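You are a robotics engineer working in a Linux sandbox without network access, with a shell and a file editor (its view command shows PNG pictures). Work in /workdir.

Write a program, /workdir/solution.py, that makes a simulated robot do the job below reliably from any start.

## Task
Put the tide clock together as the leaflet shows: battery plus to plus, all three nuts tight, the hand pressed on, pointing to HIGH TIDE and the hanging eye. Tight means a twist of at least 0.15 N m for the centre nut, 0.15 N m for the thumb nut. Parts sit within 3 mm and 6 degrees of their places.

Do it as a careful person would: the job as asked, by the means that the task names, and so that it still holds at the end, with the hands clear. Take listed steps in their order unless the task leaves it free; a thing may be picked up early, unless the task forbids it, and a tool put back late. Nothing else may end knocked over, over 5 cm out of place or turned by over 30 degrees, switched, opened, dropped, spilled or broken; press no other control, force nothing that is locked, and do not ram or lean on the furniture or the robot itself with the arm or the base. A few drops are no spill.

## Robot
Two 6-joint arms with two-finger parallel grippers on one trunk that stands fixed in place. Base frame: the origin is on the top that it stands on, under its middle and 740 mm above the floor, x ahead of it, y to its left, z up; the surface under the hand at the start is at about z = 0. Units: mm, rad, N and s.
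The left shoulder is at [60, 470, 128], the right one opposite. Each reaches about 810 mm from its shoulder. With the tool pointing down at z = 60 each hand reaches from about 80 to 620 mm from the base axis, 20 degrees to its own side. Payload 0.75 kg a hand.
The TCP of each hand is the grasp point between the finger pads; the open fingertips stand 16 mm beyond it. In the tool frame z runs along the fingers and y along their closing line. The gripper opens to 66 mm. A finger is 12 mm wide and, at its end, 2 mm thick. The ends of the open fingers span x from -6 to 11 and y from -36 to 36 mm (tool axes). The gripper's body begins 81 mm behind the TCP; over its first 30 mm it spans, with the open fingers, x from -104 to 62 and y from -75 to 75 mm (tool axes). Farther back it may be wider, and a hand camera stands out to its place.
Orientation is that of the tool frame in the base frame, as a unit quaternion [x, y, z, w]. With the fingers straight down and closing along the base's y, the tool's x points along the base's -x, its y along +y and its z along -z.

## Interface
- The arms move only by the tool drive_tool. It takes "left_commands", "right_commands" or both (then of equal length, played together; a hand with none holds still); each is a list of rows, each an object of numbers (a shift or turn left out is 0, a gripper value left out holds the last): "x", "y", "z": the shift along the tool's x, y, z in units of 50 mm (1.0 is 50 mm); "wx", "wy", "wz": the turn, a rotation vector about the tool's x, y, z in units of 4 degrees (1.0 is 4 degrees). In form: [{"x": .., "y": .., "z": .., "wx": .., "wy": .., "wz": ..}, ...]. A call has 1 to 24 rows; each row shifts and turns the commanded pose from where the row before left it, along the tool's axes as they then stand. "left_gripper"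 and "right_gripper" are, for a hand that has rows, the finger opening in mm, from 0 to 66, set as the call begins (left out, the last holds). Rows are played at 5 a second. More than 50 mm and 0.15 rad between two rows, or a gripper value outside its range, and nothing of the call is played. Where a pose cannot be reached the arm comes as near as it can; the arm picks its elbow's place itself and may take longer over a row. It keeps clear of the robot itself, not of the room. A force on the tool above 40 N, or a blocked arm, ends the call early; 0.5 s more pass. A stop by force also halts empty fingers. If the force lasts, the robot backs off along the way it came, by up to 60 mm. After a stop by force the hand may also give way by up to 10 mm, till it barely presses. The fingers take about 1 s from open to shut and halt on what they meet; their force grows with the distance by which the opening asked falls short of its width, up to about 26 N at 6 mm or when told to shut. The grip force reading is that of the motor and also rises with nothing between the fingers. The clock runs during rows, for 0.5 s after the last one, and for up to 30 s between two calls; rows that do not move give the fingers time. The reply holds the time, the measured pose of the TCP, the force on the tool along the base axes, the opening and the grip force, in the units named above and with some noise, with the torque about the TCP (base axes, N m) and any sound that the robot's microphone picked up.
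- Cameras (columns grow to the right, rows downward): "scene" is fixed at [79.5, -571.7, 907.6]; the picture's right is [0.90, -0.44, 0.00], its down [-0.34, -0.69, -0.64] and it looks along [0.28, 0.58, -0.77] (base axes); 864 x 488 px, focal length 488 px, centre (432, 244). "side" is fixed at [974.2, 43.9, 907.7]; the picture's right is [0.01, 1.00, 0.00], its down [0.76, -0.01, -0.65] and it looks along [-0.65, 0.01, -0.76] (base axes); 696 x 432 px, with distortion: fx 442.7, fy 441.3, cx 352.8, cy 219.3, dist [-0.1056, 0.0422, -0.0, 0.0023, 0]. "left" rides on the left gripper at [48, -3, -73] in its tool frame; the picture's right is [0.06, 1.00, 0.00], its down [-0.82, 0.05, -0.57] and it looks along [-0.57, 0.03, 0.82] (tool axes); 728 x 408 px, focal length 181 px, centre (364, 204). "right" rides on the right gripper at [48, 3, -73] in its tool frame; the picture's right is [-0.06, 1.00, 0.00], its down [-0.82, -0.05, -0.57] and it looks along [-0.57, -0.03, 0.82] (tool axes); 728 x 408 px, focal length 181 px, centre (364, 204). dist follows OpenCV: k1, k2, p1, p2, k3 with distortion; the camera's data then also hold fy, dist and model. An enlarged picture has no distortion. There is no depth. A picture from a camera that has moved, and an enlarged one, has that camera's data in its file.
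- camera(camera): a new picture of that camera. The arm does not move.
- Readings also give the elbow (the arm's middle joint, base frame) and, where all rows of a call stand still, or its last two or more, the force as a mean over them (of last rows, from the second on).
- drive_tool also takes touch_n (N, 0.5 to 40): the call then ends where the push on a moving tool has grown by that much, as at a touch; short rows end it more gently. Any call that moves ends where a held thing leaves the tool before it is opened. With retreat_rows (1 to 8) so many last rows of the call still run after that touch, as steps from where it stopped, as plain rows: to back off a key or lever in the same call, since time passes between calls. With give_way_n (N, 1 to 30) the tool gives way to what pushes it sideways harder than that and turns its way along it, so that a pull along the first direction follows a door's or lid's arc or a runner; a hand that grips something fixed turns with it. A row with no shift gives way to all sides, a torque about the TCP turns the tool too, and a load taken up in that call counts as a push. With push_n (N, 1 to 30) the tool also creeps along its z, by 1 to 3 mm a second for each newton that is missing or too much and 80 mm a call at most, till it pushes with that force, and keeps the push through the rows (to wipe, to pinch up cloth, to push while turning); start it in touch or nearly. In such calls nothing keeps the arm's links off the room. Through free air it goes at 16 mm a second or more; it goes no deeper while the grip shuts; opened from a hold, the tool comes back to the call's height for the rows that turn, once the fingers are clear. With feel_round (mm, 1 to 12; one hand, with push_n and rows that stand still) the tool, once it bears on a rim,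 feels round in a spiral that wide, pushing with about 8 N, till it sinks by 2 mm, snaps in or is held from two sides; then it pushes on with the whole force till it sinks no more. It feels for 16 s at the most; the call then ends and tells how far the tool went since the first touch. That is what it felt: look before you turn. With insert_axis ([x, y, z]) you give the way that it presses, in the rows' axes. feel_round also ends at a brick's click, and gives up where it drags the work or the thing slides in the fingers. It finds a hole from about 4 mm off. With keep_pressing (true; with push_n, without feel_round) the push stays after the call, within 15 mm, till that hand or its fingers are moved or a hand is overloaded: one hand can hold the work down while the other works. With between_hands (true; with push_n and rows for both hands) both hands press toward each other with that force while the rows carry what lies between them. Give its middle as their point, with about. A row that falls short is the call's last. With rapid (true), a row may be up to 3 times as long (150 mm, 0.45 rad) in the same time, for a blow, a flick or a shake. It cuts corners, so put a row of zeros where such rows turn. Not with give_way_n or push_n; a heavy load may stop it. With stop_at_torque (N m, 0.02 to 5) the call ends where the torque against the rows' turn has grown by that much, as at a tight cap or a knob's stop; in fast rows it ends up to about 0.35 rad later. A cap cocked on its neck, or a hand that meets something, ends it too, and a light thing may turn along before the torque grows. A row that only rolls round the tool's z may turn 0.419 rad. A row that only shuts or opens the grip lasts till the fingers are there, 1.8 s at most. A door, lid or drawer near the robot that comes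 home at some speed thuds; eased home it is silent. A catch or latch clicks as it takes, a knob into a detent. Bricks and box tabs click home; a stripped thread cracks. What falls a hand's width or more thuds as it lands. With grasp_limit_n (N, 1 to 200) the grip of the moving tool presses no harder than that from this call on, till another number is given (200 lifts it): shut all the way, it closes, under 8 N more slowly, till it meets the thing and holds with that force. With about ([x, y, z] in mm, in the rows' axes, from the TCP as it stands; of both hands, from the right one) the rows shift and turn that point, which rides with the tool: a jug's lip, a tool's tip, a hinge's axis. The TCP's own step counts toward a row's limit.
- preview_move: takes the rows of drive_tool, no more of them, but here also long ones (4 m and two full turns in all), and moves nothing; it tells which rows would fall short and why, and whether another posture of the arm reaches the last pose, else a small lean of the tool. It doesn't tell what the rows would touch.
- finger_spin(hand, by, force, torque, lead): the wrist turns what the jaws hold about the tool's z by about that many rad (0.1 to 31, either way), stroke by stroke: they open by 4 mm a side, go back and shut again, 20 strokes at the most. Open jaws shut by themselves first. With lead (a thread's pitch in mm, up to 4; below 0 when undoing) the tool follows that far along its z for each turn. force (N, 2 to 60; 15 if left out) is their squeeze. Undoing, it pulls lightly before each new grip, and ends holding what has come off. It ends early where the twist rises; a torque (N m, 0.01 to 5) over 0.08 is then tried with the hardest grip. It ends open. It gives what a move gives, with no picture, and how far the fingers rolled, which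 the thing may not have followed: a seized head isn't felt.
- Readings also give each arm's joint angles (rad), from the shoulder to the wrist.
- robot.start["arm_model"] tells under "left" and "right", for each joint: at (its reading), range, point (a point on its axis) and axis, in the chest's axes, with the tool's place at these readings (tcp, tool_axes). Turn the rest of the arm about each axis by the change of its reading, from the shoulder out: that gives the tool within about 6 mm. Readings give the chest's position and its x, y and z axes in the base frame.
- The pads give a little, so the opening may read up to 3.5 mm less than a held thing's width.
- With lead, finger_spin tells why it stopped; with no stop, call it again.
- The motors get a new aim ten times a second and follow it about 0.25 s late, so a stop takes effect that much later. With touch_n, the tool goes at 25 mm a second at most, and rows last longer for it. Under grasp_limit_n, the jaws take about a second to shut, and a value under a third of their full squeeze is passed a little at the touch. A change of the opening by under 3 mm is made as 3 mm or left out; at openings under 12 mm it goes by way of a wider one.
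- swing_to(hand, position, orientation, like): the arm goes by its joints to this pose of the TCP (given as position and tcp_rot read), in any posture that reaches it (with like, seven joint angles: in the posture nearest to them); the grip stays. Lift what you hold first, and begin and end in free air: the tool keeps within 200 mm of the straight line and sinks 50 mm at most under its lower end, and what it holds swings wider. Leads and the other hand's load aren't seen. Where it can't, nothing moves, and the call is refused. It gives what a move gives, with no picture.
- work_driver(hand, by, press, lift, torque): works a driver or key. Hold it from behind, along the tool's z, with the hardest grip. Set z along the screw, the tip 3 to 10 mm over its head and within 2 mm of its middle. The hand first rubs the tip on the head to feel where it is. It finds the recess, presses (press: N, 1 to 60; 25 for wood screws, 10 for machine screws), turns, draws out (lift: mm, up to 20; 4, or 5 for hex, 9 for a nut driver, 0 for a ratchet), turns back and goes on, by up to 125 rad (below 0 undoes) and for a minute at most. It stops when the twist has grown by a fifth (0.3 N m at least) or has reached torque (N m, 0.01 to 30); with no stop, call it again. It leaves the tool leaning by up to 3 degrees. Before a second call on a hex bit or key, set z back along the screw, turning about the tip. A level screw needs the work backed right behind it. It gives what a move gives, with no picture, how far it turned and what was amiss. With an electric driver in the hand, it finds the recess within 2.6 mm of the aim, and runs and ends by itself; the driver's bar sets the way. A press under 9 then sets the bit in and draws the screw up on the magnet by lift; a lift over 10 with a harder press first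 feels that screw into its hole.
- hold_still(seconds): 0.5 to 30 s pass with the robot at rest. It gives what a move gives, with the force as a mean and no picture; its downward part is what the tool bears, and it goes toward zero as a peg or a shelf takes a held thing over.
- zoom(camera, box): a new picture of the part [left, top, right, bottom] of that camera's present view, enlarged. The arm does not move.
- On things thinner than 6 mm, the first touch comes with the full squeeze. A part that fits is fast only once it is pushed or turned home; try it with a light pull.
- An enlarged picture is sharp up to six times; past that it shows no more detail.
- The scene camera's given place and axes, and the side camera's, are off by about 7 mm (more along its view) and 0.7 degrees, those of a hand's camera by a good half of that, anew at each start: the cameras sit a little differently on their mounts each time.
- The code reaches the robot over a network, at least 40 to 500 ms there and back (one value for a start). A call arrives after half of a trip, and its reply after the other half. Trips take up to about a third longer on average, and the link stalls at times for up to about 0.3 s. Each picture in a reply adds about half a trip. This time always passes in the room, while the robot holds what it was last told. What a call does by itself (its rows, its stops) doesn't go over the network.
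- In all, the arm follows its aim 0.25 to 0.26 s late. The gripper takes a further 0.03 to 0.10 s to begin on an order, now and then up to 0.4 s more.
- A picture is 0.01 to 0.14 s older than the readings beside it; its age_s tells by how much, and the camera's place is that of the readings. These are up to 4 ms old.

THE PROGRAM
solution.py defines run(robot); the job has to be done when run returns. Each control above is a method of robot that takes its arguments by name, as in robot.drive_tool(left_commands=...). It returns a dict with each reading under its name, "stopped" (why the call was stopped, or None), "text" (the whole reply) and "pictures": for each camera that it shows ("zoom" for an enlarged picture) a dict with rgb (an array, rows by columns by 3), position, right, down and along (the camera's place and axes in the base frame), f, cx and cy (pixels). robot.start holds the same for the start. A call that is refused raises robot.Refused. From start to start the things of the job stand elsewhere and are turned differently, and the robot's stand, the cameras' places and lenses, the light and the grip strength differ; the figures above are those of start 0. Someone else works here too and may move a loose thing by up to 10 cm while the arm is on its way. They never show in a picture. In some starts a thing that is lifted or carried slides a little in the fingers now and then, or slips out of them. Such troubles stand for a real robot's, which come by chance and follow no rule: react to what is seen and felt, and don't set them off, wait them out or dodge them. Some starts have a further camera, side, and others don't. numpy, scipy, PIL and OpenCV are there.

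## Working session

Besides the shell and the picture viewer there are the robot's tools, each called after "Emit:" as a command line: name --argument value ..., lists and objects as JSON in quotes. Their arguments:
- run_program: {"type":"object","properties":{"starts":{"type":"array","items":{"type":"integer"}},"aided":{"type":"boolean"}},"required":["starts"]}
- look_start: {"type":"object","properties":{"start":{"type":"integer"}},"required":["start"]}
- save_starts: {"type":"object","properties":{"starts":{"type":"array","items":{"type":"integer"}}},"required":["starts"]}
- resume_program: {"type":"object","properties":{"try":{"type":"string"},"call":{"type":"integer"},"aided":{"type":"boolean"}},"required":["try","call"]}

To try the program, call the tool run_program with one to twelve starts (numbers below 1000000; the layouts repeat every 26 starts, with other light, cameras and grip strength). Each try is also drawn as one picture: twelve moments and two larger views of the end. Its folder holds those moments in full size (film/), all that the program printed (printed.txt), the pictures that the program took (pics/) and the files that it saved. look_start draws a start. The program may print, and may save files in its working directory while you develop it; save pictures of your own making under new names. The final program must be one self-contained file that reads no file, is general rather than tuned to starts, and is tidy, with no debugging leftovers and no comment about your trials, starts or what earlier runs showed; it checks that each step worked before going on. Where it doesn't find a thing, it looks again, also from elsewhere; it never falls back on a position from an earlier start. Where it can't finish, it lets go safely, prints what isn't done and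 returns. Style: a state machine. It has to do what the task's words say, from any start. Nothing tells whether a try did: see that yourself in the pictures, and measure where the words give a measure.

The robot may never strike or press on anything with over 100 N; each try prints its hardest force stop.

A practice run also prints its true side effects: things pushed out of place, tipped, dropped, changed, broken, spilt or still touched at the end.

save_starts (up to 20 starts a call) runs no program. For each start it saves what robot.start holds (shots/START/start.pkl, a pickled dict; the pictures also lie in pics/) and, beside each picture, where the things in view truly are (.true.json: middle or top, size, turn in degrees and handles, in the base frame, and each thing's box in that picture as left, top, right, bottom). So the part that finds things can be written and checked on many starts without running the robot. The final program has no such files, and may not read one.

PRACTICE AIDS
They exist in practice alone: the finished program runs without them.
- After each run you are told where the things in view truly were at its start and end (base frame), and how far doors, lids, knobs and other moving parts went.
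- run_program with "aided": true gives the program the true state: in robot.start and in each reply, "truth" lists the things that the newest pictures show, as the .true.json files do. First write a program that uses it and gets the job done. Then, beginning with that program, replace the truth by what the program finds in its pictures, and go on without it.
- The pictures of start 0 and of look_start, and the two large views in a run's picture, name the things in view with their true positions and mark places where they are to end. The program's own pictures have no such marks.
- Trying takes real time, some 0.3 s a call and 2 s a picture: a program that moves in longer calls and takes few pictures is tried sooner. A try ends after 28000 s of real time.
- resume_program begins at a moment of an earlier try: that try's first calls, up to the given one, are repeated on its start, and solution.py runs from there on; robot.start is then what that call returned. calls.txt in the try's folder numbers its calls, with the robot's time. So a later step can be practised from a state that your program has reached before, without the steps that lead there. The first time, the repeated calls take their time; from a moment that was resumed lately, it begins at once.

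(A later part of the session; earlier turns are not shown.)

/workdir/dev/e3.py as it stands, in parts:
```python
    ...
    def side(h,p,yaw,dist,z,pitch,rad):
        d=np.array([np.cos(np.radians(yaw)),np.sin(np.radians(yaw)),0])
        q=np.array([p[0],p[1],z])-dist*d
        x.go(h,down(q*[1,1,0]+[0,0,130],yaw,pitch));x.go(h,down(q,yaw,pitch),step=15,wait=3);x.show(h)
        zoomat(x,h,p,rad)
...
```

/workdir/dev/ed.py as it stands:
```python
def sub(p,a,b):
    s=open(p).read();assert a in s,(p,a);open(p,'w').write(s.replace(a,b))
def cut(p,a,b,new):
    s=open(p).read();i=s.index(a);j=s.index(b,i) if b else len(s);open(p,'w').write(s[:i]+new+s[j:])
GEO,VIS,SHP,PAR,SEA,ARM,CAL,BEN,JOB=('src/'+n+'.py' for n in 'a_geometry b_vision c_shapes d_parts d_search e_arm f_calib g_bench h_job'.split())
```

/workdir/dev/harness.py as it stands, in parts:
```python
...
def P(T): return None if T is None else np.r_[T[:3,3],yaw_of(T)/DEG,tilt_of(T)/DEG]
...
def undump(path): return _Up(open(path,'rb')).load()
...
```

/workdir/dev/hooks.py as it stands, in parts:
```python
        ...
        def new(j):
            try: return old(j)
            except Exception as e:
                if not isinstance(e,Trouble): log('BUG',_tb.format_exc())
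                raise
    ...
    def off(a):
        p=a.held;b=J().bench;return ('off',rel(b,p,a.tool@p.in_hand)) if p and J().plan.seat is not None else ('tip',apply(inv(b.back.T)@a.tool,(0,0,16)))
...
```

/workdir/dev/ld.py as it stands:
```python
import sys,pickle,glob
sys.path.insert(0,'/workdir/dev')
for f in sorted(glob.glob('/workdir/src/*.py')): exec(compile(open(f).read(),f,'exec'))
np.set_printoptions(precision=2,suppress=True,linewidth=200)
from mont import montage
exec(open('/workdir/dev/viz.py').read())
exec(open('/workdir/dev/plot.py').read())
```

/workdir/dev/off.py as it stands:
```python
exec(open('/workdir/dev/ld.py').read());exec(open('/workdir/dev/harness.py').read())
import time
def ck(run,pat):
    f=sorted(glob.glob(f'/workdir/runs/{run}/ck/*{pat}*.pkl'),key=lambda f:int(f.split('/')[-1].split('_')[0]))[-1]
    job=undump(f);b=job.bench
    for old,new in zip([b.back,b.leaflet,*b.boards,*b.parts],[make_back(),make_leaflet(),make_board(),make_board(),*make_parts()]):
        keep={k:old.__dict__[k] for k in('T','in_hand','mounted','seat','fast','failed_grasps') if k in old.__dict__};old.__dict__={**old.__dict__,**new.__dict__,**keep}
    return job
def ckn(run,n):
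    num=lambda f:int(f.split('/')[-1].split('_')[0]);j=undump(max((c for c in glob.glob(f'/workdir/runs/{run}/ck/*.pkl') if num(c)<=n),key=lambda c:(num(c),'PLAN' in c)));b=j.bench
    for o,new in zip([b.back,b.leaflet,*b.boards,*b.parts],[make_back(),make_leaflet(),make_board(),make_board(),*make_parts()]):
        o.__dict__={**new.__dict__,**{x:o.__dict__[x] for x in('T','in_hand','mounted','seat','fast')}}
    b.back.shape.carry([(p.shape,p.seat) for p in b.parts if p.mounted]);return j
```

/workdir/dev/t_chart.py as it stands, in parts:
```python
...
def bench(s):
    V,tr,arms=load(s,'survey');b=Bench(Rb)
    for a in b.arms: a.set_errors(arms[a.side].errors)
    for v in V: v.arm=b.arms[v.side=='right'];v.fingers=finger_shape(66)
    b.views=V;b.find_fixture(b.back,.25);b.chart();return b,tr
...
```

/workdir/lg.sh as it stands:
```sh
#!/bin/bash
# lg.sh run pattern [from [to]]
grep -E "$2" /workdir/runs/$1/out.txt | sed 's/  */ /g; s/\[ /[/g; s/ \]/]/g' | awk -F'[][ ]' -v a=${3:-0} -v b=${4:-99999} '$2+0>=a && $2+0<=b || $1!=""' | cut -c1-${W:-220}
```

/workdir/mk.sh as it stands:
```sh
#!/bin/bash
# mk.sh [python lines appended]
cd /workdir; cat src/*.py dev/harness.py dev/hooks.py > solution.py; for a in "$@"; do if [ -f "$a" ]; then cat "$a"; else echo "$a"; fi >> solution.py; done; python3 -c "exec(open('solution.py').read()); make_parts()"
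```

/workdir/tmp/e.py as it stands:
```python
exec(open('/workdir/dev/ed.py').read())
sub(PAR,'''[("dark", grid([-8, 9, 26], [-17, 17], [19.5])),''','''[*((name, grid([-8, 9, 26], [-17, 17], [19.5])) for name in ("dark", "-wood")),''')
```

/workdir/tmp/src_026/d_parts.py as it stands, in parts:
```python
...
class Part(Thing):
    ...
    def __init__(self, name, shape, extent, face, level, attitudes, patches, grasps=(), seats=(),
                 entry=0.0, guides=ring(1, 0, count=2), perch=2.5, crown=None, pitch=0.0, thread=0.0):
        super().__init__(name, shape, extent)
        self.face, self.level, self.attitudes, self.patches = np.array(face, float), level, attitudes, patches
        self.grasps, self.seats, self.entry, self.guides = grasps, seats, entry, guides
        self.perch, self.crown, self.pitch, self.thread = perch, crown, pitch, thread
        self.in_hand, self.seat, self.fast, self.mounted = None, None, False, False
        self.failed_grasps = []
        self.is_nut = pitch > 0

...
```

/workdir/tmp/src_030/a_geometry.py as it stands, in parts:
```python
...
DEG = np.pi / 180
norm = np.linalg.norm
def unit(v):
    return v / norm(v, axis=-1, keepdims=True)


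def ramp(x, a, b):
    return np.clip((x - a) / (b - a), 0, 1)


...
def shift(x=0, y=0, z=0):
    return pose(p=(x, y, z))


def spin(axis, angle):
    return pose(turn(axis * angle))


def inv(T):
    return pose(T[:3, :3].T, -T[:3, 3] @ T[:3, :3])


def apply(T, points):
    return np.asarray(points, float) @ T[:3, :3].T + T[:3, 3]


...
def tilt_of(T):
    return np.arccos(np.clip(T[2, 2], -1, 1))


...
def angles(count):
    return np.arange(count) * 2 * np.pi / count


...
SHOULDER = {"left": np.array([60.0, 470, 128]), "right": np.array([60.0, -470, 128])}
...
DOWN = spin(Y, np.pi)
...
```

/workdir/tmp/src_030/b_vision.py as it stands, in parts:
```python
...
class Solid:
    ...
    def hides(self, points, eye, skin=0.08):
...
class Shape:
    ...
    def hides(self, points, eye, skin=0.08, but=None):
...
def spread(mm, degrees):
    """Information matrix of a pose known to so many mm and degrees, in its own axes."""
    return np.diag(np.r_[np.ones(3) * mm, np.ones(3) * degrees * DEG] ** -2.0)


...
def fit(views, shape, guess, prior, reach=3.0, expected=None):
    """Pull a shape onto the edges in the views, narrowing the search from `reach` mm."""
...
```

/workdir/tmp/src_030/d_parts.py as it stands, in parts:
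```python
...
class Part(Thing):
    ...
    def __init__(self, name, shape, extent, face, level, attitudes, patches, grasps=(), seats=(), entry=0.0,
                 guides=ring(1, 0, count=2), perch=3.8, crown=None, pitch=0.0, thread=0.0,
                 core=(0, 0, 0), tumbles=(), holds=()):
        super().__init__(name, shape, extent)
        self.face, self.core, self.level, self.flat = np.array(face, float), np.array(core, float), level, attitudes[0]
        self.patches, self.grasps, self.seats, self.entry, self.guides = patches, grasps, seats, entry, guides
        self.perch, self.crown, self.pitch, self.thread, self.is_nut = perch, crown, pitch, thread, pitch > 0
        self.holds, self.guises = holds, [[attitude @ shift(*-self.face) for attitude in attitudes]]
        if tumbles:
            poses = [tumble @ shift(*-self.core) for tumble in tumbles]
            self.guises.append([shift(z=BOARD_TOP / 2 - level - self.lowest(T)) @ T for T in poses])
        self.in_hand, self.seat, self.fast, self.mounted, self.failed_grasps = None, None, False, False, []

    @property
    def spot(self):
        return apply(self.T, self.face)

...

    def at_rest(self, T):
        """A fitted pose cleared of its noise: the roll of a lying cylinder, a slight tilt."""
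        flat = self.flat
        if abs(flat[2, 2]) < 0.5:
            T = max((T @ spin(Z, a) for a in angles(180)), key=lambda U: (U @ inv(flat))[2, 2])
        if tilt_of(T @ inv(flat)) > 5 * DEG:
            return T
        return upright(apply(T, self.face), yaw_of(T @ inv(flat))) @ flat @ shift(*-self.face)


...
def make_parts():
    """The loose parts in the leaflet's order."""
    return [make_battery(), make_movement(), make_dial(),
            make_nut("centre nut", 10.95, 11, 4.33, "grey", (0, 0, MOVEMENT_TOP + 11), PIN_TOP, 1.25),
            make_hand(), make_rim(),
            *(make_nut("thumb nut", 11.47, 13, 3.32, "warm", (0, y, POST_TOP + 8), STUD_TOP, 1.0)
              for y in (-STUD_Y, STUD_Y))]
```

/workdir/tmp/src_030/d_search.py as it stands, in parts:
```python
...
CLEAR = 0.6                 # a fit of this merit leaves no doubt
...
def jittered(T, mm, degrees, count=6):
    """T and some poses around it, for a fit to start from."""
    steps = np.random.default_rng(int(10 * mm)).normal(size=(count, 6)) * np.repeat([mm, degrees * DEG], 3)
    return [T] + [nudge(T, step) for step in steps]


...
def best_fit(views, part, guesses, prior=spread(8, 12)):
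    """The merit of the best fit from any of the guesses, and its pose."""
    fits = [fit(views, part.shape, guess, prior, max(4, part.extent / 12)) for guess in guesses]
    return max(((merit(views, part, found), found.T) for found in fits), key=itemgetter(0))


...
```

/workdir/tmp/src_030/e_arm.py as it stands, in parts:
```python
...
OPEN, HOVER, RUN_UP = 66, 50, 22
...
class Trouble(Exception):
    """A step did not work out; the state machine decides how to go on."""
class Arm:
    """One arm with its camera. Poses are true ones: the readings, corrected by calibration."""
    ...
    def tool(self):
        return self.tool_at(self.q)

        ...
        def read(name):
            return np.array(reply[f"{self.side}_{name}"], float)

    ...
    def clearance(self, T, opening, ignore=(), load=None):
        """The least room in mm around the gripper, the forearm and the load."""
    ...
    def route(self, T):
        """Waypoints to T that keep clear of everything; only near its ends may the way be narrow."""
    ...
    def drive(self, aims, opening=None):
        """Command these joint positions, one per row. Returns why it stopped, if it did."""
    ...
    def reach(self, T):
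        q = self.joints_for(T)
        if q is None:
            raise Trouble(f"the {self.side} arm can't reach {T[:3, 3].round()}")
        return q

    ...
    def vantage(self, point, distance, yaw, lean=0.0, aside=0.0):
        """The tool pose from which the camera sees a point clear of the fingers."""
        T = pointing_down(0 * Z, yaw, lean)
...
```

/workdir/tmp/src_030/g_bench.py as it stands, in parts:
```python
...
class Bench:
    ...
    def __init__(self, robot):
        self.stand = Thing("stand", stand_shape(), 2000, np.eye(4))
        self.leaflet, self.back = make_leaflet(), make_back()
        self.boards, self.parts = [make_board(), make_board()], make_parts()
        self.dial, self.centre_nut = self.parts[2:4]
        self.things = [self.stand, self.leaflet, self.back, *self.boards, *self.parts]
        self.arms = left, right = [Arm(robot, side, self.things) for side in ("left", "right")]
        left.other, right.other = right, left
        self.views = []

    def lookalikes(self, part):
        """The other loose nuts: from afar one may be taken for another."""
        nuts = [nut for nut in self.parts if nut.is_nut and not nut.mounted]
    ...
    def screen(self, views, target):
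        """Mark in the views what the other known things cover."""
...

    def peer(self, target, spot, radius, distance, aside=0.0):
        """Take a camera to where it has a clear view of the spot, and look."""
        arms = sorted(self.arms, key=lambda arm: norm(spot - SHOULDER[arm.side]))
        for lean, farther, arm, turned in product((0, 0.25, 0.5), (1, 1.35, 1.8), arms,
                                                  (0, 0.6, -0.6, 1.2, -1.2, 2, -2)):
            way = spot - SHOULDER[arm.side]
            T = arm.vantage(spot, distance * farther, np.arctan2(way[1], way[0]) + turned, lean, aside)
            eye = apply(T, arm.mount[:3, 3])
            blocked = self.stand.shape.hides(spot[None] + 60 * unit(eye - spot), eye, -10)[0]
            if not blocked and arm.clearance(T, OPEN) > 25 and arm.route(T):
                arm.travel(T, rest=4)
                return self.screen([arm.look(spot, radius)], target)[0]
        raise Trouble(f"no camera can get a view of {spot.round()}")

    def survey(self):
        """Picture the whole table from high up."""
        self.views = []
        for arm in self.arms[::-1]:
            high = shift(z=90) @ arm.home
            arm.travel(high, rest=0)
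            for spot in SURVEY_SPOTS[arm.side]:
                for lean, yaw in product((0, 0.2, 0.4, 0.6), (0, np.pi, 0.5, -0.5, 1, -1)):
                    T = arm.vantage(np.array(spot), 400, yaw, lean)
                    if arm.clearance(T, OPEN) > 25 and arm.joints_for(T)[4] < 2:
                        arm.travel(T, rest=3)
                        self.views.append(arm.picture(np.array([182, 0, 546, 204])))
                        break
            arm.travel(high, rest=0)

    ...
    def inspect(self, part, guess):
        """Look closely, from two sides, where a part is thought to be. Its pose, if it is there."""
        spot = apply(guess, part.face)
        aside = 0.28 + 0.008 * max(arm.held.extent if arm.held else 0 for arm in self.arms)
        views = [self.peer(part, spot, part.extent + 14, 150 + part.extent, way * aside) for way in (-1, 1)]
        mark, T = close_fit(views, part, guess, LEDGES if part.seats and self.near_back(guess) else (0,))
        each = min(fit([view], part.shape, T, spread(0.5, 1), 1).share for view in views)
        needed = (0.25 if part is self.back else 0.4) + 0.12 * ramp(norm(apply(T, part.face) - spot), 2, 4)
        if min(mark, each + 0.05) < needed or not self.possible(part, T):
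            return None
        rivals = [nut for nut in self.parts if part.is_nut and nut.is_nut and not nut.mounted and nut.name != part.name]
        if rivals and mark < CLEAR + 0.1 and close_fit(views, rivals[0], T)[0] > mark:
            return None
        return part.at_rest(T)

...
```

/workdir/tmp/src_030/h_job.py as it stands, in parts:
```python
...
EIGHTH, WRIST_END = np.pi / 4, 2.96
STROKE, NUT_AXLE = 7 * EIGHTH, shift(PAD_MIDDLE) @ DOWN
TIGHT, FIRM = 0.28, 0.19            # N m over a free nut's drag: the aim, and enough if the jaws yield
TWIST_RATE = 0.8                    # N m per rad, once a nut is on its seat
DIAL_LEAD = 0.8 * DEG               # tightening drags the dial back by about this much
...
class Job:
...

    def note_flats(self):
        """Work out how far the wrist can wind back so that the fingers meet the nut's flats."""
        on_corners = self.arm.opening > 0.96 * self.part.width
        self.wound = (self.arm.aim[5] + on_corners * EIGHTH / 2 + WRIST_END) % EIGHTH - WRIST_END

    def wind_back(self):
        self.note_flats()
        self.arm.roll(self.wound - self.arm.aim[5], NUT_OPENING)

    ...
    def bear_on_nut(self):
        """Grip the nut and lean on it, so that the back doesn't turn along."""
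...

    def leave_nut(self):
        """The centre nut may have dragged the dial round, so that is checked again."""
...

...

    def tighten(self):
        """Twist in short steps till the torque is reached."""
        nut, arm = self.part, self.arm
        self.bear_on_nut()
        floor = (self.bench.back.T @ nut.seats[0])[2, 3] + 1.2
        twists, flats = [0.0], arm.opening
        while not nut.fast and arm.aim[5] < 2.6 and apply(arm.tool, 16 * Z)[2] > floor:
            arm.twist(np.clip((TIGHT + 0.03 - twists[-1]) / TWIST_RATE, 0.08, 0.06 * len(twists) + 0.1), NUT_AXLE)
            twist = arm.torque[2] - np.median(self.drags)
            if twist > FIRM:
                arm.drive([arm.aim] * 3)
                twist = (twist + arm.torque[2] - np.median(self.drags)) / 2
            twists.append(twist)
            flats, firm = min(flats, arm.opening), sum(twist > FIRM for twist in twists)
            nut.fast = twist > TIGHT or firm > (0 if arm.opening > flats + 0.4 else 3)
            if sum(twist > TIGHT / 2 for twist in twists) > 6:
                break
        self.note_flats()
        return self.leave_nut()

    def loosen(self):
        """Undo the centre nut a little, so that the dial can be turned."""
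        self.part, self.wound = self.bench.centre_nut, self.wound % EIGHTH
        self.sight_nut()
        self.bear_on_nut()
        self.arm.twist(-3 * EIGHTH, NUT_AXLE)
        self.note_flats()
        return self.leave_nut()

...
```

```bash
cd /workdir && cat src/d_search.py; ls runs/030_start132/o | sed -n '/^050/p;/^010/p;/^05[12]/p' | tr '\n' ' '; cat dev/t_why.py
```

```text
# ------------------------------------------------------- recognising things

TABLE_LOW, TABLE_HIGH = np.array([-30, -620]), np.array([700, 740])
LEDGES = (0, 18, 38)        # heights at which a dropped part may lie: the table, the back, the dial
CLEAR = 0.6                 # a fit of this merit leaves no doubt


def tint(name, rgb, level):
    """How well colours, from 0 to 1, answer to a name; `level` is the table's brightness."""
    if name[0] == "-":
        return 1 - tint(name[1:], rgb, level)
    r, g, b = np.moveaxis(np.log(rgb + 8), -1, 0)
    red, yellow, light = r - g, g - b, rgb[..., 1] / level
    return {"table": lambda: ramp(yellow - red, 0.06, 0.13) * ramp(red, 0.06, 0.01) * ramp(light, 1.75, 1.5),
            "grey": lambda: ramp(abs(yellow - red), 0.2, 0.1) * ramp(abs(red + yellow - 0.1), 0.4, 0.25),
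            "red": lambda: ramp(red - yellow, 0.15, 0.4),
            "blue": lambda: ramp(red + yellow, 0, -0.15),
            "warm": lambda: np.maximum(ramp(red + yellow, 0.22, 0.42) * ramp(yellow, 0.12, 0.24), ramp(r, 5.4, 5.5)),
            "brass": lambda: np.maximum(ramp(yellow - red, 0.15, 0.3) * ramp(yellow, 0.22, 0.35), ramp(g, 5.4, 5.5)),
            "wood": lambda: ramp(red, 0.17, 0.28) * ramp(abs(yellow - red), 0.3, 0.17),
            "dark": lambda: ramp(light, 1.05, 0.65),
            "light": lambda: ramp(light, 0.85, 1.15)}[name]()


def table_level(view):
    rgb = view.smooth[::6, ::6].reshape(-1, 3)
    green = rgb[tint("table", rgb, 255) > 0.5, 1]
    return np.median(np.r_[green[green > 50], np.full(100, 120.0)])


class TopView:
    """A view redrawn as seen from above, true to scale at one height. Rows run along x."""

    def __init__(self, view, level, cell, low=None, high=None):
        if low is None:
            corners = view.on_level(grid([0, 1], [0, 1], [0])[:, :2] * view.size, level)[:, :2]
            low, high = (np.clip(c, TABLE_LOW, TABLE_HIGH) for c in (corners.min(0), corners.max(0)))
        self.bounds = low, high
        x, y = np.meshgrid(*(np.arange(a, b + cell, cell) for a, b in zip(low, high)), indexing="ij")
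        self.points = np.dstack([x, y, 0 * x + level])
        pixels = view.project(self.points).astype(np.float32)
        blur = 0.4 * cell * view.f / max(view.T[2, 3] - level, 60)
        source = cv2.GaussianBlur(view.smooth, (0, 0), blur) if blur > 0.8 else view.smooth
        self.rgb = cv2.remap(source, pixels, None, cv2.INTER_LINEAR, borderMode=cv2.BORDER_REPLICATE)
        u, v = np.meshgrid(*(np.arange(0, n, 8) for n in view.size))
        clear = view.shows(view.on_level(np.c_[u.ravel(), v.ravel()], level), border=-1).reshape(u.shape)
        self.shown = cv2.remap(clear.astype(np.float32), pixels / 8, None, cv2.INTER_LINEAR) > 0.99

    def edges(self, directions=8):
        """For each direction across an edge, how clearly such an edge passes near each cell."""
        gx, gy = (cv2.Sobel(self.rgb, cv2.CV_32F, *order, scale=1 / 8) for order in ((0, 1), (1, 0)))
        xx, yy, xy = ((a * b).sum(2) for a, b in ((gx, gx), (gy, gy), (gx, gy)))
        power = xx + yy + 1e-6
        clear = self.shown * power / (power + 12)
        return [cv2.dilate(clear * ramp(((xx - yy) * np.cos(a) + 2 * xy * np.sin(a)) / power, 0.55, 0.9),
                           np.ones((2, 2))) for a in angles(directions)]


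class Canvas(TopView):
    """A top view split into layers, of edges and of a part's colours, to try the part's poses on."""

    def __init__(self, view, part, level, cell, *bounds):
        super().__init__(view, level, cell, *bounds)
        self.part, self.cell, self.eye, self.pad = part, cell, view.T[:3, 3], int(part.extent * 1.3 / cell) + 2
        self.middle, brightness = view.on_level(view.size / 2, level), table_level(view)
        layers = self.edges() + [np.where(self.shown, tint(name, self.rgb, brightness), 0.25)
                                 for name, _ in part.patches]
        self.layers = np.pad(np.array(layers, np.float32), [(0, 0)] + 2 * [(self.pad, self.pad)])

    def probes(self, T):
        """Groups of the part's points, each point after the number of the layer that should show it."""
        part, eye = self.part, self.eye - self.middle
        points, tangents = part.shape.seen_from(apply(inv(T), eye))
        points, tangents = apply(T, points), tangents @ T[:3, :3].T
        near = np.flatnonzero(np.abs(points[:, 2]) < (60 if part.is_nut or part.fallen(T) else 6))
        some = near[np.linspace(0, len(near) - 1, 48).astype(int)]
        sight = eye - points[some]
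        along = tangents[some] - sight * tangents[some, 2:] / sight[:, 2:]
        direction = np.round(np.arctan2(along[:, 0], -along[:, 1]) * 8 / np.pi) % 8
        return [np.c_[direction, points[some]],
                *(np.c_[np.full(len(p), 8 + i), apply(T, p)] for i, (_, p) in enumerate(part.patches_at(T)))]

    def scores(self, blocks, groups):
        """How well the probes match at each cell; the cells of a block share their perspective."""
        sight = self.eye - self.points[tuple(blocks[:, blocks.shape[1] // 2].T)][:, None]
        strides, score = np.array(self.layers.strides) // 4, 1
        for group in groups:
            p = group[:, 1:]
            seen = (p - (sight - p) * p[:, 2:] / (sight - p)[..., 2:])[..., :2]
            cells = np.round(seen / self.cell).clip(-self.pad, self.pad).astype(int) + self.pad
            offsets = group[:, 0].astype(int) * strides[0] + cells @ strides[1:]
            score = score * (self.layers.take((blocks @ strides[1:])[..., None] + offsets[:, None]).mean(2) + 0.1)
        return score

    def blocks(self, centres, count, step):
        around = step * (np.argwhere(np.ones((count, count))) - count // 2)
        return np.clip(centres[:, None] + around, 0, np.array(self.shown.shape) - 1)

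    def tiles(self, count, step):
        size = count * step
        return self.blocks(size * np.argwhere(self.shown[::size, ::size]), count, step)

    def promising(self, poses):
        """Blocks around the places that best match a blend of all the poses."""
        rng, tiles = np.random.default_rng(0), self.tiles(3, 2)
        blend = [rng.choice(np.concatenate(group), 64) for group in zip(*map(self.probes, poses))]
        rough = np.zeros(self.shown.shape, np.float32)
        rough[tuple(tiles.T)] = self.scores(tiles, blend).T
        peaks = np.argwhere((rough > 0) & (rough == cv2.dilate(rough, np.ones((9, 9)))))
        return self.blocks(peaks[np.argsort(-rough[tuple(peaks.T)])[:40]], 9, 1)


def likely_poses(views, part, count, guise=0, lift=0.0):
    """Where the part's outline and colours match best in all views at once: (score, [poses]) for each place."""
    poses, level = part.guises[guise], part.level + lift
    cell = part.extent / 22 if guise and len(views) > 1 else max(1.25, part.extent / (25 if guise else 60))
    first = Canvas(views[0], part, level, cell)
    canvases = [first] + [Canvas(view, part, level, cell, *first.bounds) for view in views[1:]]
    blocks = first.tiles(9, 1) if first.shown.sum() < 12000 * len(views) else first.promising(poses)
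    table = np.prod([[canvas.scores(blocks, canvas.probes(T)).ravel() for T in poses] for canvas in canvases], axis=0)
    places, found = blocks.reshape(-1, 2), []
    while len(found) < count and table.size and table.max() > 0:
        near = norm(places - places[table.max(0).argmax()], axis=1) < 8
        ranks = np.argsort(-table[:, near].max(1))[:5]
        spots = first.points[tuple(places[near][table[ranks][:, near].argmax(1)].T)]
        found.append((table.max(), [shift(*p) @ poses[i] for i, p in zip(ranks, spots)]))
        table[:, near] = 0
    return found


def colour_match(views, part, T):
    """How well the part's patches show their colours, from 0 to 1."""
    marks = []
    for name, patch in part.patches_at(T):
        points = apply(T, patch)
        seen = [tint(name, v.sample(v.project(points)), table_level(v))[v.shows(points)] for v in views]
        marks.append((np.concatenate(seen).sum() + 0.25) / (sum(map(len, seen)) + 0.5))
    return np.prod(ramp(np.array(marks), -0.15, 0.6))


def jittered(T, mm, degrees, count=6):
    """T and some poses around it, for a fit to start from."""
    steps = np.random.default_rng(int(10 * mm)).normal(size=(count, 6)) * np.repeat([mm, degrees * DEG], 3)
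    return [T] + [nudge(T, step) for step in steps]


def merit(views, part, found):
    """How well edges and colours bear a fit out. Nuts mirror their surroundings: close up, edges decide."""
    if not found.count:
        return 0.0
    tested, colours = found.count / found.share, colour_match(views, part, found.T)
    edges = found.count / (tested + 15) * (found.balance if part.grasps else 1)
    if len(views) == 1:
        return edges * colours
    facing = sum(len(part.shape.seen_from(apply(inv(found.T), view.T[:3, 3]))[0]) for view in views)
    plausible = ramp(tested / min(facing, 600), 0.2, 0.5) * ramp(part.lowest(found.T), -7, -3)
    return plausible * edges * (0.9 + 0.1 * colours if part.is_nut else colours)


def best_fit(views, part, guesses, prior=spread(8, 12)):
    """The merit of the best fit from any of the guesses, and its pose."""
    fits = [fit(views, part.shape, guess, prior, max(4, part.extent / 12)) for guess in guesses]
    return max(((merit(views, part, found), found.T) for found in fits), key=itemgetter(0))


def close_fit(views, part, guess, lifts=(0,)):
    """The part in close views: as it is thought to lie, or else anyhow at one of these heights."""
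    def search(guesses, guise, lift):
        places = [place for step in (-4, 0, 4) for place in likely_poses(views, part, 2, guise, lift + step)]
        places.sort(key=itemgetter(0), reverse=True)
        mark, T = best_fit(views, part, guesses + [T for _, poses in places[:3] for T in poses] or [guess])
        for mm, degrees in ((2.5, 6), (1.2, 2)):
            mark, T = best_fit(views, part, jittered(T, mm, degrees))
        return mark, T

    fallen = int(part.fallen(guess))
    lift = part.lowest(guess) - BOARD_TOP / 2 if fallen else apply(guess, part.face)[2] - part.level
    best = search([guess], fallen, max(lift, 0))
    for lift, guise in product(lifts, range(len(part.guises))):
        if best[0] < CLEAR:
            best = max(best, search([], guise, lift), key=itemgetter(0))
    for mm in (4, 2, 1):
        if 0.25 < best[0] < CLEAR + 0.15:
            best = max(best, best_fit(views, part, jittered(best[1], mm, 1.5 * mm, 8)), key=itemgetter(0))
    return best


def candidates(views, part, count=6, lifts=()):
    """Poses at which the views may show the part, the best first, with their marks.

    Given heights to look at, it is also looked for as it may lie after a fall.
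    """
    found = []
    for lift, guise in product(lifts, range(len(part.guises))) if lifts else [(0, 0)]:
        places = [(*place, view) for view in views for place in likely_poses([view], part, 4, guise, lift)]
        places.sort(key=itemgetter(0), reverse=True)
        for score, poses, view in places[:count]:
            if score > 0.3 * places[0][0]:
                mark, T = best_fit([view], part, poses, spread(4, 8))
                found.append((mark * score ** 0.25, T))
    found.sort(key=itemgetter(0), reverse=True)
    return [(mark, T) for i, (mark, T) in enumerate(found)
            if all(norm((apply(T, part.face) - apply(U, part.face))[:2]) > 16 for _, U in found[:i])]
0100_inspback.jpg 0102_inspbattery.jpg 0104_inspbattery.jpg 0109_inspback.jpg 0502_inspthumbnut.jpg 0508_inspback.jpg 0510_inspback.jpg 0513_inspthumbnut.jpg 0516_inspthumbnut.jpg 0522_inspback.jpg 0524_inspback.jpg 0527_inspthumbnut.jpg exec(open('/workdir/dev/off.py').read())
ims=[]
for a in sys.argv[2:]:
    s,n=a.split(':');run=f'/workdir/runs/{sys.argv[1]}_start{s}';num=lambda f:int(f.split('/')[-1].split('_')[0])
    V,name,g,T=undump(min(glob.glob(run+'/d/*_insp.pkl'),key=lambda f:abs(num(f)+1-int(n))))
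    job=undump(max((f for f in glob.glob(run+'/ck/*.pkl') if num(f)<int(n)),key=num));b=job.bench
    new={p.name:p for p in make_parts()};p=make_back() if name=='back' else new[name]
    if name=='back': p.shape.carry([(new[q.name].shape,q.seat) for q in b.parts if q.mounted])
    t=time.time();m,U=close_fit(V,p,g);f=fit(V,p.shape,U,spread(.1,.1),.5)
    facing=sum(len(p.shape.seen_from(apply(inv(U),v.T[:3,3]))[0]) for v in V)
    print(a,name,'guess',P(g),'fit',P(U),'merit %.2f share %.2f n %d bal %.2f vis %.2f col %.2f'%(m,f.share,f.count,f.balance,f.count/max(f.share,.01)/facing,colour_match(V,p,U)),'each',[round(fit([v],p.shape,U,spread(.5,1),1).share,2) for v in V],'poss',b.possible(p,U),f'{time.time()-t:.1f}s')
    ims.append(np.hstack([_overlay(v,[(p.shape,U)])[:,140:590] for v in V]))
cv2.imwrite('/workdir/tmp/m.png',np.vstack([cv2.resize(i,(900,408)) for i in ims]))
```

```bash
cd /workdir && ./mk.sh && python3 dev/t_why.py 030 132:104 132:502 132:516
```

```text
132:104 battery guess [313.42 258.26   6.98   0.    90.  ] fit [313.38 256.58  11.21  49.25  91.43] merit 0.62 share 0.57 n 214 bal 1.00 vis 1.00 col 1.00 each [np.float64(0.74), np.float64(0.49)] poss True 5.8s
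132:502 thumb nut guess [ 520.15 -162.97    3.53    0.21    0.9 ] fit [ 525.34 -164.52   -0.61 -167.98   17.31] merit 0.53 share 0.53 n 171 bal 1.00 vis 1.00 col 1.00 each [np.float64(0.51), np.float64(0.69)] poss True 7.9s
132:516 thumb nut guess [ 525.34 -164.52   -0.61 -167.98   17.31] fit [ 525.14 -164.29   -0.74 -133.55   17.06] merit 0.55 share 0.55 n 178 bal 1.00 vis 1.00 col 1.00 each [np.float64(0.52), np.float64(0.71)] poss True 8.0s
```

View /workdir/tmp/m.png

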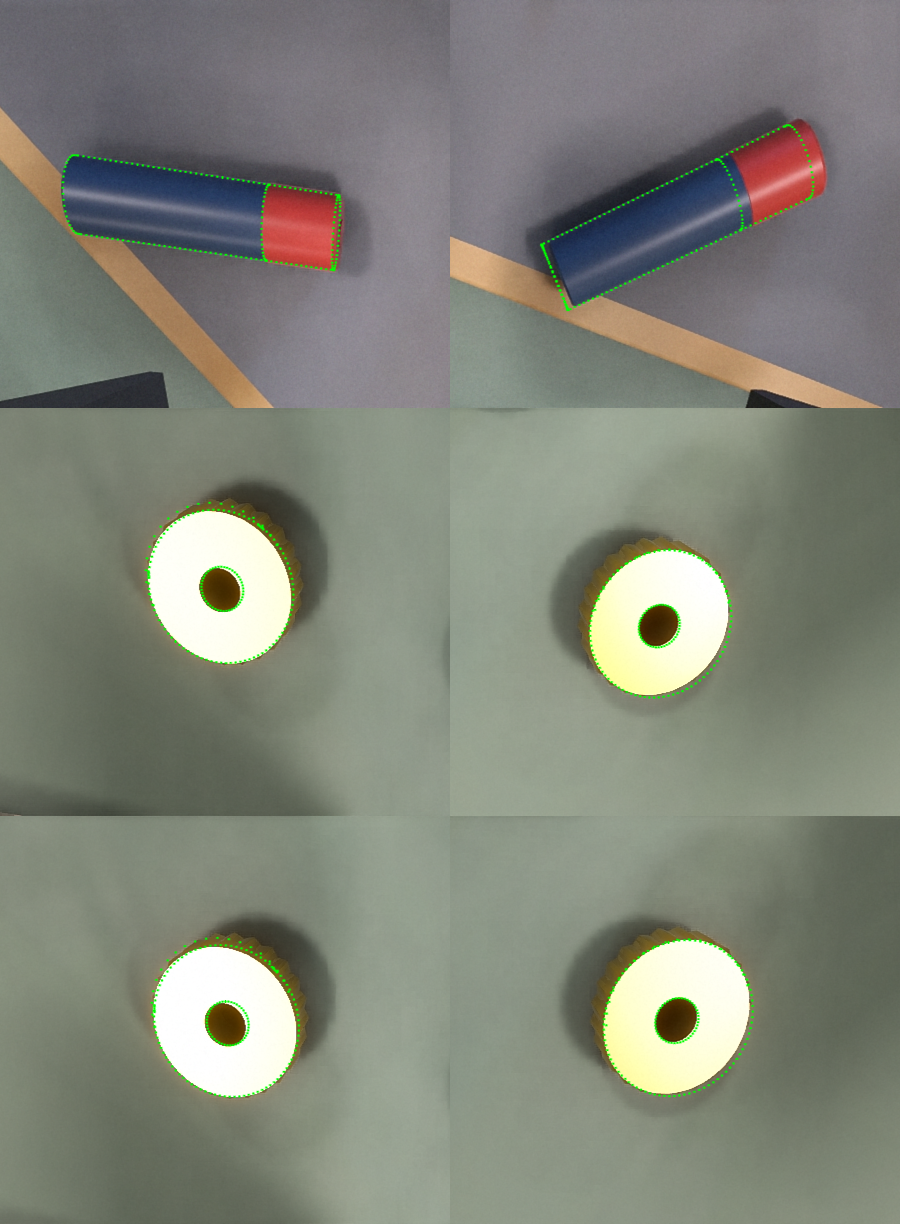

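```bash
cd /workdir && cat > tmp/e1.py <<'EOF'
exec(open('dev/ed.py').read())
sub(PAR,'''    def at_rest(self, T):
        """A fitted pose cleared of its noise: the roll of a lying cylinder, a slight tilt."""
        flat = self.flat
        if abs(flat[2, 2]) < 0.5:
            T = max((T @ spin(Z, a) for a in angles(180)), key=lambda U: (U @ inv(flat))[2, 2])
        if tilt_of(T @ inv(flat)) > 5 * DEG:
''','''    def at_rest(self, T, slight=5 * DEG):
        """A fitted pose cleared of its noise: the roll of a lying cylinder, a slight tilt."""
        flat = self.flat
        if abs(flat[2, 2]) < 0.5:
            T = max((T @ spin(Z, a) for a in angles(180)), key=lambda U: (U @ inv(flat))[2, 2])
        if tilt_of(T @ inv(flat)) > slight:
''')
sub(SEA,'''        if 0.25 < best[0] < CLEAR + 0.15:
            best = max(best, best_fit(views, part, jittered(best[1], mm, 1.5 * mm, 8)), key=itemgetter(0))
''','''        mark, T = best
        if 0.25 < mark < CLEAR + 0.15:
            sights = [way * unit((T - view.T)[:3, 3]) for view in views for way in (1, -1)]
            guesses = [part.at_rest(T, 30 * DEG), *(shift(*mm * sight) @ T for sight in sights)]
            best = max(best, best_fit(views, part, guesses + jittered(T, mm, 1.5 * mm, 8)), key=itemgetter(0))
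''')
sub(PAR,'''        self.in_hand, self.seat, self.fast, self.mounted, self.failed_grasps = None, None, False, False, []
''','''        self.in_hand, self.seat, self.fast, self.mounted = None, None, False, False
        self.failed_grasps, self.failed_twists = [], 0
''')
cut(JOB,'    def note_flats(self)','    def wind_back','''    def note_flats(self):
        """Work out how far the wrist can wind back so that the fingers meet the nut's flats."""
        past_flats = EIGHTH / 2 * ramp(self.arm.opening / self.part.width, 0.945, 0.98)
        self.wound = (self.arm.aim[5] - past_flats + WRIST_END) % EIGHTH - WRIST_END

''')
cut(JOB,'    def tighten(self)','    def loosen','''    def tighten(self):
        """Twist in short steps till the torque is reached, or the jaws can't hold any more."""
        nut, arm = self.part, self.arm
        self.bear_on_nut()
        floor = (self.bench.back.T @ nut.seats[0])[2, 3] + 1.2
        twists, flats, spent = [0.0], arm.opening, False
        while max(twists) < TIGHT and not spent and arm.aim[5] < 2.6:
            arm.twist(np.clip((TIGHT + 0.03 - twists[-1]) / TWIST_RATE, 0.08, 0.06 * len(twists) + 0.1), NUT_AXLE)
            twist = arm.torque[2] - np.median(self.drags)
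            if twist > REQUIRED:
                arm.drive([arm.aim] * 3)
                twist = (twist + arm.torque[2] - np.median(self.drags)) / 2
            twists.append(twist)
            flats = min(flats, arm.opening)
            spent = (arm.opening > flats + 0.4 or apply(arm.tool, 16 * Z)[2] < floor
                     or sum(twist > REQUIRED for twist in twists) > 4)
        margin = max(0.05 - 0.025 * nut.failed_twists, 0)
        nut.fast = max(twists) >= (REQUIRED + margin if spent else TIGHT)
        nut.failed_twists += spent and not nut.fast
        self.note_flats()
        return self.leave_nut()

''')
sub(JOB,'''TIGHT, FIRM = 0.28, 0.19            # N m over a free nut's drag: the aim, and enough if the jaws yield
''','''TIGHT, REQUIRED = 0.28, 0.15        # N m over a free nut's drag: the aim, and the least that counts
''')
EOF
python3 tmp/e1.py && ./mk.sh && python3 dev/t_why.py 030 132:104 132:502 132:516; grep -n FIRM src/*; grep -h " roll [0-9].* w " runs/030*/out.txt runs/027*/out.txt | awk '{print $(NF)}' | sort -n | uniq -c | tr -s '\n ' ' '; cat dev/t_all.py
```

```text
132:104 battery guess [313.42 258.26   6.98   0.    90.  ] fit [313.37 256.57  11.19  49.36  91.45] merit 0.61 share 0.57 n 215 bal 1.00 vis 1.00 col 1.00 each [np.float64(0.74), np.float64(0.5)] poss True 6.4s
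132:502 thumb nut guess [ 520.15 -162.97    3.53    0.21    0.9 ] fit [ 525.31 -164.53   -0.59 -161.61   17.21] merit 0.53 share 0.55 n 177 bal 1.00 vis 1.00 col 1.00 each [np.float64(0.52), np.float64(0.68)] poss True 8.0s
132:516 thumb nut guess [ 525.34 -164.52   -0.61 -167.98   17.31] fit [ 525.26 -164.31   -0.67 -137.23   17.61] merit 0.55 share 0.55 n 176 bal 1.00 vis 1.00 col 1.00 each [np.float64(0.49), np.float64(0.68)] poss True 7.9s
 8 20.1 13 20.2 59 20.3 41 20.4 8 20.5 3 20.6 68 21.1 87 21.2 36 21.3 42 21.4 7 21.5 2 21.6 1 22.5 1 22.8 3 65.9 1 66.0 # replay logged inspections through Bench.inspect: t_all.py k n runs...
exec(open('/workdir/dev/off.py').read())
import re
k,N=int(sys.argv[1]),int(sys.argv[2]);num=lambda f:int(f.split('/')[-1].split('_')[0]);todo=[];marks=[]
hook(None,'close_fit',lambda r,*a:marks.append(round(float(r[0]),2)))
for run in sorted(r for p in sys.argv[3:] for r in glob.glob(f'/workdir/runs/{p}*')):
    off=np.zeros(2);files=glob.glob(run+'/d/*_insp.pkl')
    for l in open(run+'/out.txt'):
        m=re.match(r'\[(\d+) \d+\] inspect ([a-z ]+?) (None|\[.*?\]) marks (\[.*?\]) (\[\[.*?\]\]|\[\])',l)
        if not m: continue
        n,name,res,tr=int(m[1]),m[2],None if m[3]=='None' else np.array(m[3][1:-1].split(),float),np.array(eval(m[5]))
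        if not len(tr): continue
        if name=='back' and res is not None: off=res[:2]+8.5*np.array([np.cos(res[3]*DEG),np.sin(res[3]*DEG)])-tr[0][:2]
        todo.append((run,n,min(files,key=lambda f:abs(num(f)+2-n)),[np.r_[t[:2]+off,t[2]] for t in tr],m[4]))
np.random.default_rng(0).shuffle(todo)
for run,n,f,tr,old in todo[k::2][:N]:
    V,name,g,T=undump(f);j=undump(max((c for c in glob.glob(run+'/ck/*_LOCATE*.pkl') if num(c)<n),key=lambda c:(num(c),'BACK' in c)));b=j.bench
    for o,new in zip([b.back,b.leaflet,*b.boards,*b.parts],[make_back(),make_leaflet(),make_board(),make_board(),*make_parts()]):
        o.__dict__={**new.__dict__,**{x:o.__dict__[x] for x in('T','in_hand','mounted','seat','fast')}}
    b.back.shape.carry([(p.shape,p.seat) for p in b.parts if p.mounted])
    p=b.back if name=='back' else j.part
    if p.name!=name: continue
    it=iter(V);b.peer=lambda *a:next(it);marks.clear();t=time.time();U=b.inspect(p,g)
    there=any(all(v.shows(c[None],border=60)[0] for v in V) for c in tr) or name=='back'
    d=None if U is None else min(norm((apply(U,p.face)-c)[:2]) for c in tr)
    tag='MISS' if U is None and there else 'none' if U is None else 'FALSE' if d>22 else 'new' if T is None else 'DIFF' if norm(U[:3,3]-T[:3,3])>.7 or U[:3,2]@T[:3,2]<np.cos(.05) else 'ok'
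    print(tag,run[14:],n,name,marks,'was',old,'%.1fs'%(time.time()-t),*((P(U),P(T)) if tag in('DIFF','FALSE','new') else ()),flush=True)
```

```bash
cd /workdir && cat > tmp/q5.py <<'EOF'
exec(open('/workdir/dev/off.py').read())
run='runs/030_start132';num=lambda f:int(f.split('/')[-1].split('_')[0]);new={p.name:p for p in make_parts()}
L=lambda n:undump(min(glob.glob(run+'/d/*_insp.pkl'),key=lambda f:abs(num(f)+1-int(n))))
for n,good in ((104,115),(115,115),(502,530),(516,530),(530,530)):
    V,name,g,T=L(n);G=L(good)[3];p=new[name]
    m,U=best_fit(V,p,[G]);print(n,name,'from good',round(m,2),P(U),'each',[round(fit([v],p.shape,U,spread(.5,1),1).share,2) for v in V])
    for v in V:
        f=max((fit([v],p.shape,H,spread((5,5,.01),(.01,.01,5) if p.is_nut else 3),4,G) for H in jittered(G,1.5,0,12)),key=lambda f:f.count);print('    view',v.n,v.arm.side,v.q,v.T[:3,3],round(f.share,2),P(f.T))
EOF
python3 tmp/q5.py; W=150 ./lg.sh 030_start132 '.' 90 106
```

```text
104 battery from good 0.58 [313.39 258.24  14.67  42.69  90.53] each [np.float64(0.61), np.float64(0.84)]
    view 102 left [-0.56  0.01  1.96  0.03  1.13  0.18] [315.65 316.61 180.  ] 0.6 [313.67 258.1   15.29  45.78  88.61]
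    view 104 left [-0.83 -0.07  2.06  0.03  1.1   0.5 ] [259.49 280.35 180.13] 0.82 [313.42 258.36  14.61  45.1   89.4 ]
115 battery from good 0.68 [313.51 258.27  15.12  47.96  88.97] each [np.float64(0.65), np.float64(0.82)]
    view 113 left [-0.57  0.01  1.95  0.03  1.14  0.17] [316.15 313.78 183.84] 0.59 [313.7  258.09  14.97  45.69  88.77]
    view 115 left [-0.83 -0.07  2.05  0.04  1.12  0.5 ] [260.07 279.41 183.54] 0.84 [313.57 258.21  14.8   44.75  90.15]
502 thumb nut from good 0.43 [ 521.75 -166.27   -1.98   -3.33    3.15] each [np.float64(0.67), np.float64(0.8)]
    view 499 right [ 0.63  0.68  0.91  0.    1.57 -1.15] [ 483.3  -209.56  193.  ] 0.92 [ 521.8  -165.98    0.33   -1.53    0.  ]
    view 502 right [ 0.52  0.69  0.93 -0.    1.56  1.13] [ 466.24 -178.03  176.92] 0.92 [ 521.04 -166.02    0.33   -2.85    0.  ]
516 thumb nut from good 0.51 [ 522.29 -165.69   -1.76   -2.54    2.96] each [np.float64(0.92), np.float64(0.9)]
    view 513 right [ 0.62  0.68  0.93  0.    1.55 -1.15] [ 484.59 -212.27  187.4 ] 0.92 [ 521.72 -165.95    0.33   -0.8     0.  ]
    view 516 right [ 0.51  0.69  0.95 -0.    1.54  1.13] [ 467.46 -180.62  174.32] 0.9 [ 520.93 -166.      0.33   -6.16    0.  ]
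530 thumb nut from good 0.78 [ 521.56 -165.92    0.34    0.05    1.46] each [np.float64(0.9), np.float64(0.93)]
    view 527 right [ 0.63  0.67  0.94  0.    1.55 -1.14] [ 483.38 -212.15  187.09] 0.9 [ 521.4  -166.01    0.33   -0.26    0.  ]
    view 530 right [0.51 0.7  0.95 0.   1.54 1.13] [ 468.26 -180.6   170.31] 0.92 [ 521.18 -166.15    0.33    1.9     0.  ]
[90 222] INJECT battery rise [312.88 258.67 76.49 41.36 89.29]
[91 223] grip 19 18.4
[92 224] grip 0 0.0
[92 224] TROUBLE injected drop battery rise
[92 224] ===== RECOVER battery cpu 53
[94 226] grip 11 10.9
[96 229] grip 66 66.0
[96 229] ===== LOCATE_BACK battery cpu 53
[100 236] inspect back [288.02 97.33 -0.13 -0.36 0.] marks [0.87] [[305, 100, 35, -90]]
[100 236] ===== CHOOSE battery cpu 58
[100 236] ===== LOCATE battery cpu 58
[104 247] inspect battery [313.38 256.58 11.21 44.9 90.] marks [0.62] [[321, 261, 15, 46]]
[104 247] ===== CHECK battery cpu 65
[104 247] ===== PLAN_PICK battery cpu 65
[104 247] TROUBLE neither hand can get at the battery
[104 247] ===== RECOVER battery cpu 69
[106 259] grip 66 66.0
```

```bash
cd /workdir && cat > tmp/e1.py <<'EOF'
exec(open('dev/ed.py').read())
sub(PAR,'def at_rest(self, T, slight=5 * DEG):','def at_rest(self, T):');sub(PAR,'> slight:','> 5 * DEG:')
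cut(SEA,'        mark, T = best\n','    return best\n','''        if 0.25 < best[0] < CLEAR + 0.15:
            best = max(best, best_fit(views, part, jittered(best[1], mm, 1.5 * mm, 8)), key=itemgetter(0))
''')
cut(BEN,'    def peer(','    def survey','''    def peer(self, target, spot, radius, distance, aside=0.0, unlike=()):
        """Take a camera to where it has a clear view of the spot, if possible unlike other views, and look."""
        arms = sorted(self.arms, key=lambda arm: norm(spot - SHOULDER[arm.side]))
        for parallax, lean, farther, arm, turned in product((0.38, 0), (0, 0.25, 0.5), (1, 1.35, 1.8), arms,
                                                            (0, 0.6, -0.6, 1.2, -1.2, 2, -2)):
            way = spot - SHOULDER[arm.side]
            T = arm.vantage(spot, distance * farther, np.arctan2(way[1], way[0]) + turned, lean, aside)
            eye = apply(T, arm.mount[:3, 3])
            fresh = all(norm(unit(eye - spot) - unit(view.T[:3, 3] - spot)) >= parallax for view in unlike)
            blocked = self.stand.shape.hides(spot[None] + 60 * unit(eye - spot), eye, -10)[0]
            if fresh and not blocked and arm.clearance(T, OPEN) > 25 and arm.route(T):
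                arm.travel(T, rest=4)
                return self.screen([arm.look(spot, radius)], target)[0]
        raise Trouble(f"no camera can get a view of {spot.round()}")

''')
sub(BEN,'''        views = [self.peer(part, spot, part.extent + 14, 150 + part.extent, way * aside) for way in (-1, 1)]
''','''        views = []
        for way in (-1, 1):
            views.append(self.peer(part, spot, part.extent + 14, 150 + part.extent, way * aside, views))
''')
EOF
python3 tmp/e1.py && ./mk.sh && cat > tmp/q6.py <<'EOF'
exec(open('/workdir/dev/off.py').read())
j=ckn('030_start132',496);b=j.bench;p=j.part
class V: pass
def travel(s,T,rest=2): s.q=s.reach(T)
def look(s,*a): v=V();v.T=s.tool@s.mount;v.arm=s;v.lean=tilt_of(s.tool@DOWN);return v
Arm.travel=travel;Arm.look=look;b.screen=lambda v,t:v
for x in (40,130,250,400,480,530,570):
    row=[]
    for y in (-330,-240,-160,-80,-10,60,230,330,420,500,590):
        for a in b.arms: a.q=a.reach(a.home)
        s=np.array([x,y,13.]);vs=[]
        try:
            for w in(-1,1): vs.append(b.peer(p,s,33,169,w*.28,vs))
            row.append('%s%s %.2f %3d %.1f'%(vs[0].arm.side[0],vs[1].arm.side[0],norm(unit(vs[0].T[:3,3]-s)-unit(vs[1].T[:3,3]-s)),max(norm(v.T[:3,3]-s) for v in vs),max(v.lean for v in vs)))
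        except Exception as e: row.append('none'.ljust(15))
    print(x,' | '.join(row))
EOF
python3 tmp/q6.py
```

```text
40 rr 0.53 228 0.0 | rr 0.53 169 0.0 | rr 0.43 169 0.0 | rr 0.43 228 0.0 | rl 0.80 304 0.5 | ll 0.49 304 0.3 | ll 0.53 169 0.0 | ll 0.65 228 0.0 | ll 0.93 228 0.5 | none            | ll 0.40 228 0.0
130 rr 0.58 169 0.0 | rr 0.53 169 0.0 | rr 0.38 169 0.0 | rr 0.67 169 0.0 | rr 0.67 168 0.0 | ll 0.67 169 0.0 | ll 0.53 169 0.0 | ll 0.58 169 0.0 | ll 0.58 304 0.0 | ll 0.58 304 0.0 | ll 0.58 228 0.0
250 rr 0.53 169 0.0 | rr 0.53 169 0.0 | rr 0.53 169 0.0 | rr 0.53 169 0.0 | rr 0.63 169 0.0 | ll 0.67 169 0.0 | ll 0.53 169 0.0 | ll 0.53 169 0.0 | ll 0.53 169 0.0 | ll 0.53 169 0.0 | ll 0.53 169 0.0
400 rr 0.53 169 0.0 | rr 0.53 169 0.0 | rr 0.53 169 0.0 | rr 0.63 169 0.0 | rl 0.40 169 0.0 | ll 0.38 169 0.0 | ll 0.53 169 0.0 | ll 0.53 169 0.0 | ll 0.53 169 0.0 | ll 0.53 168 0.0 | ll 0.53 169 0.0
480 rr 0.53 169 0.0 | rr 0.38 169 0.0 | rr 0.39 169 0.3 | rr 0.43 169 0.0 | rl 0.57 169 0.3 | ll 0.43 169 0.0 | ll 0.43 169 0.0 | ll 0.43 169 0.0 | ll 0.38 169 0.0 | ll 0.53 169 0.0 | ll 0.53 168 0.0
530 rr 0.53 169 0.0 | rr 0.43 169 0.0 | rr 0.39 228 0.2 | rr 0.53 304 0.3 | lr 0.75 228 0.5 | ll 0.58 228 0.5 | ll 0.43 228 0.0 | ll 0.43 228 0.0 | ll 0.63 169 0.0 | ll 0.53 169 0.0 | ll 0.53 169 0.0
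570 rr 0.53 169 0.0 | rr 0.43 169 0.0 | rr 0.42 228 0.3 | rr 0.54 304 0.5 | rl 0.47 228 0.5 | ll 0.58 304 0.5 | ll 0.43 228 0.0 | ll 0.43 228 0.0 | ll 0.63 169 0.0 | ll 0.53 169 0.0 | ll 0.53 169 0.0
```

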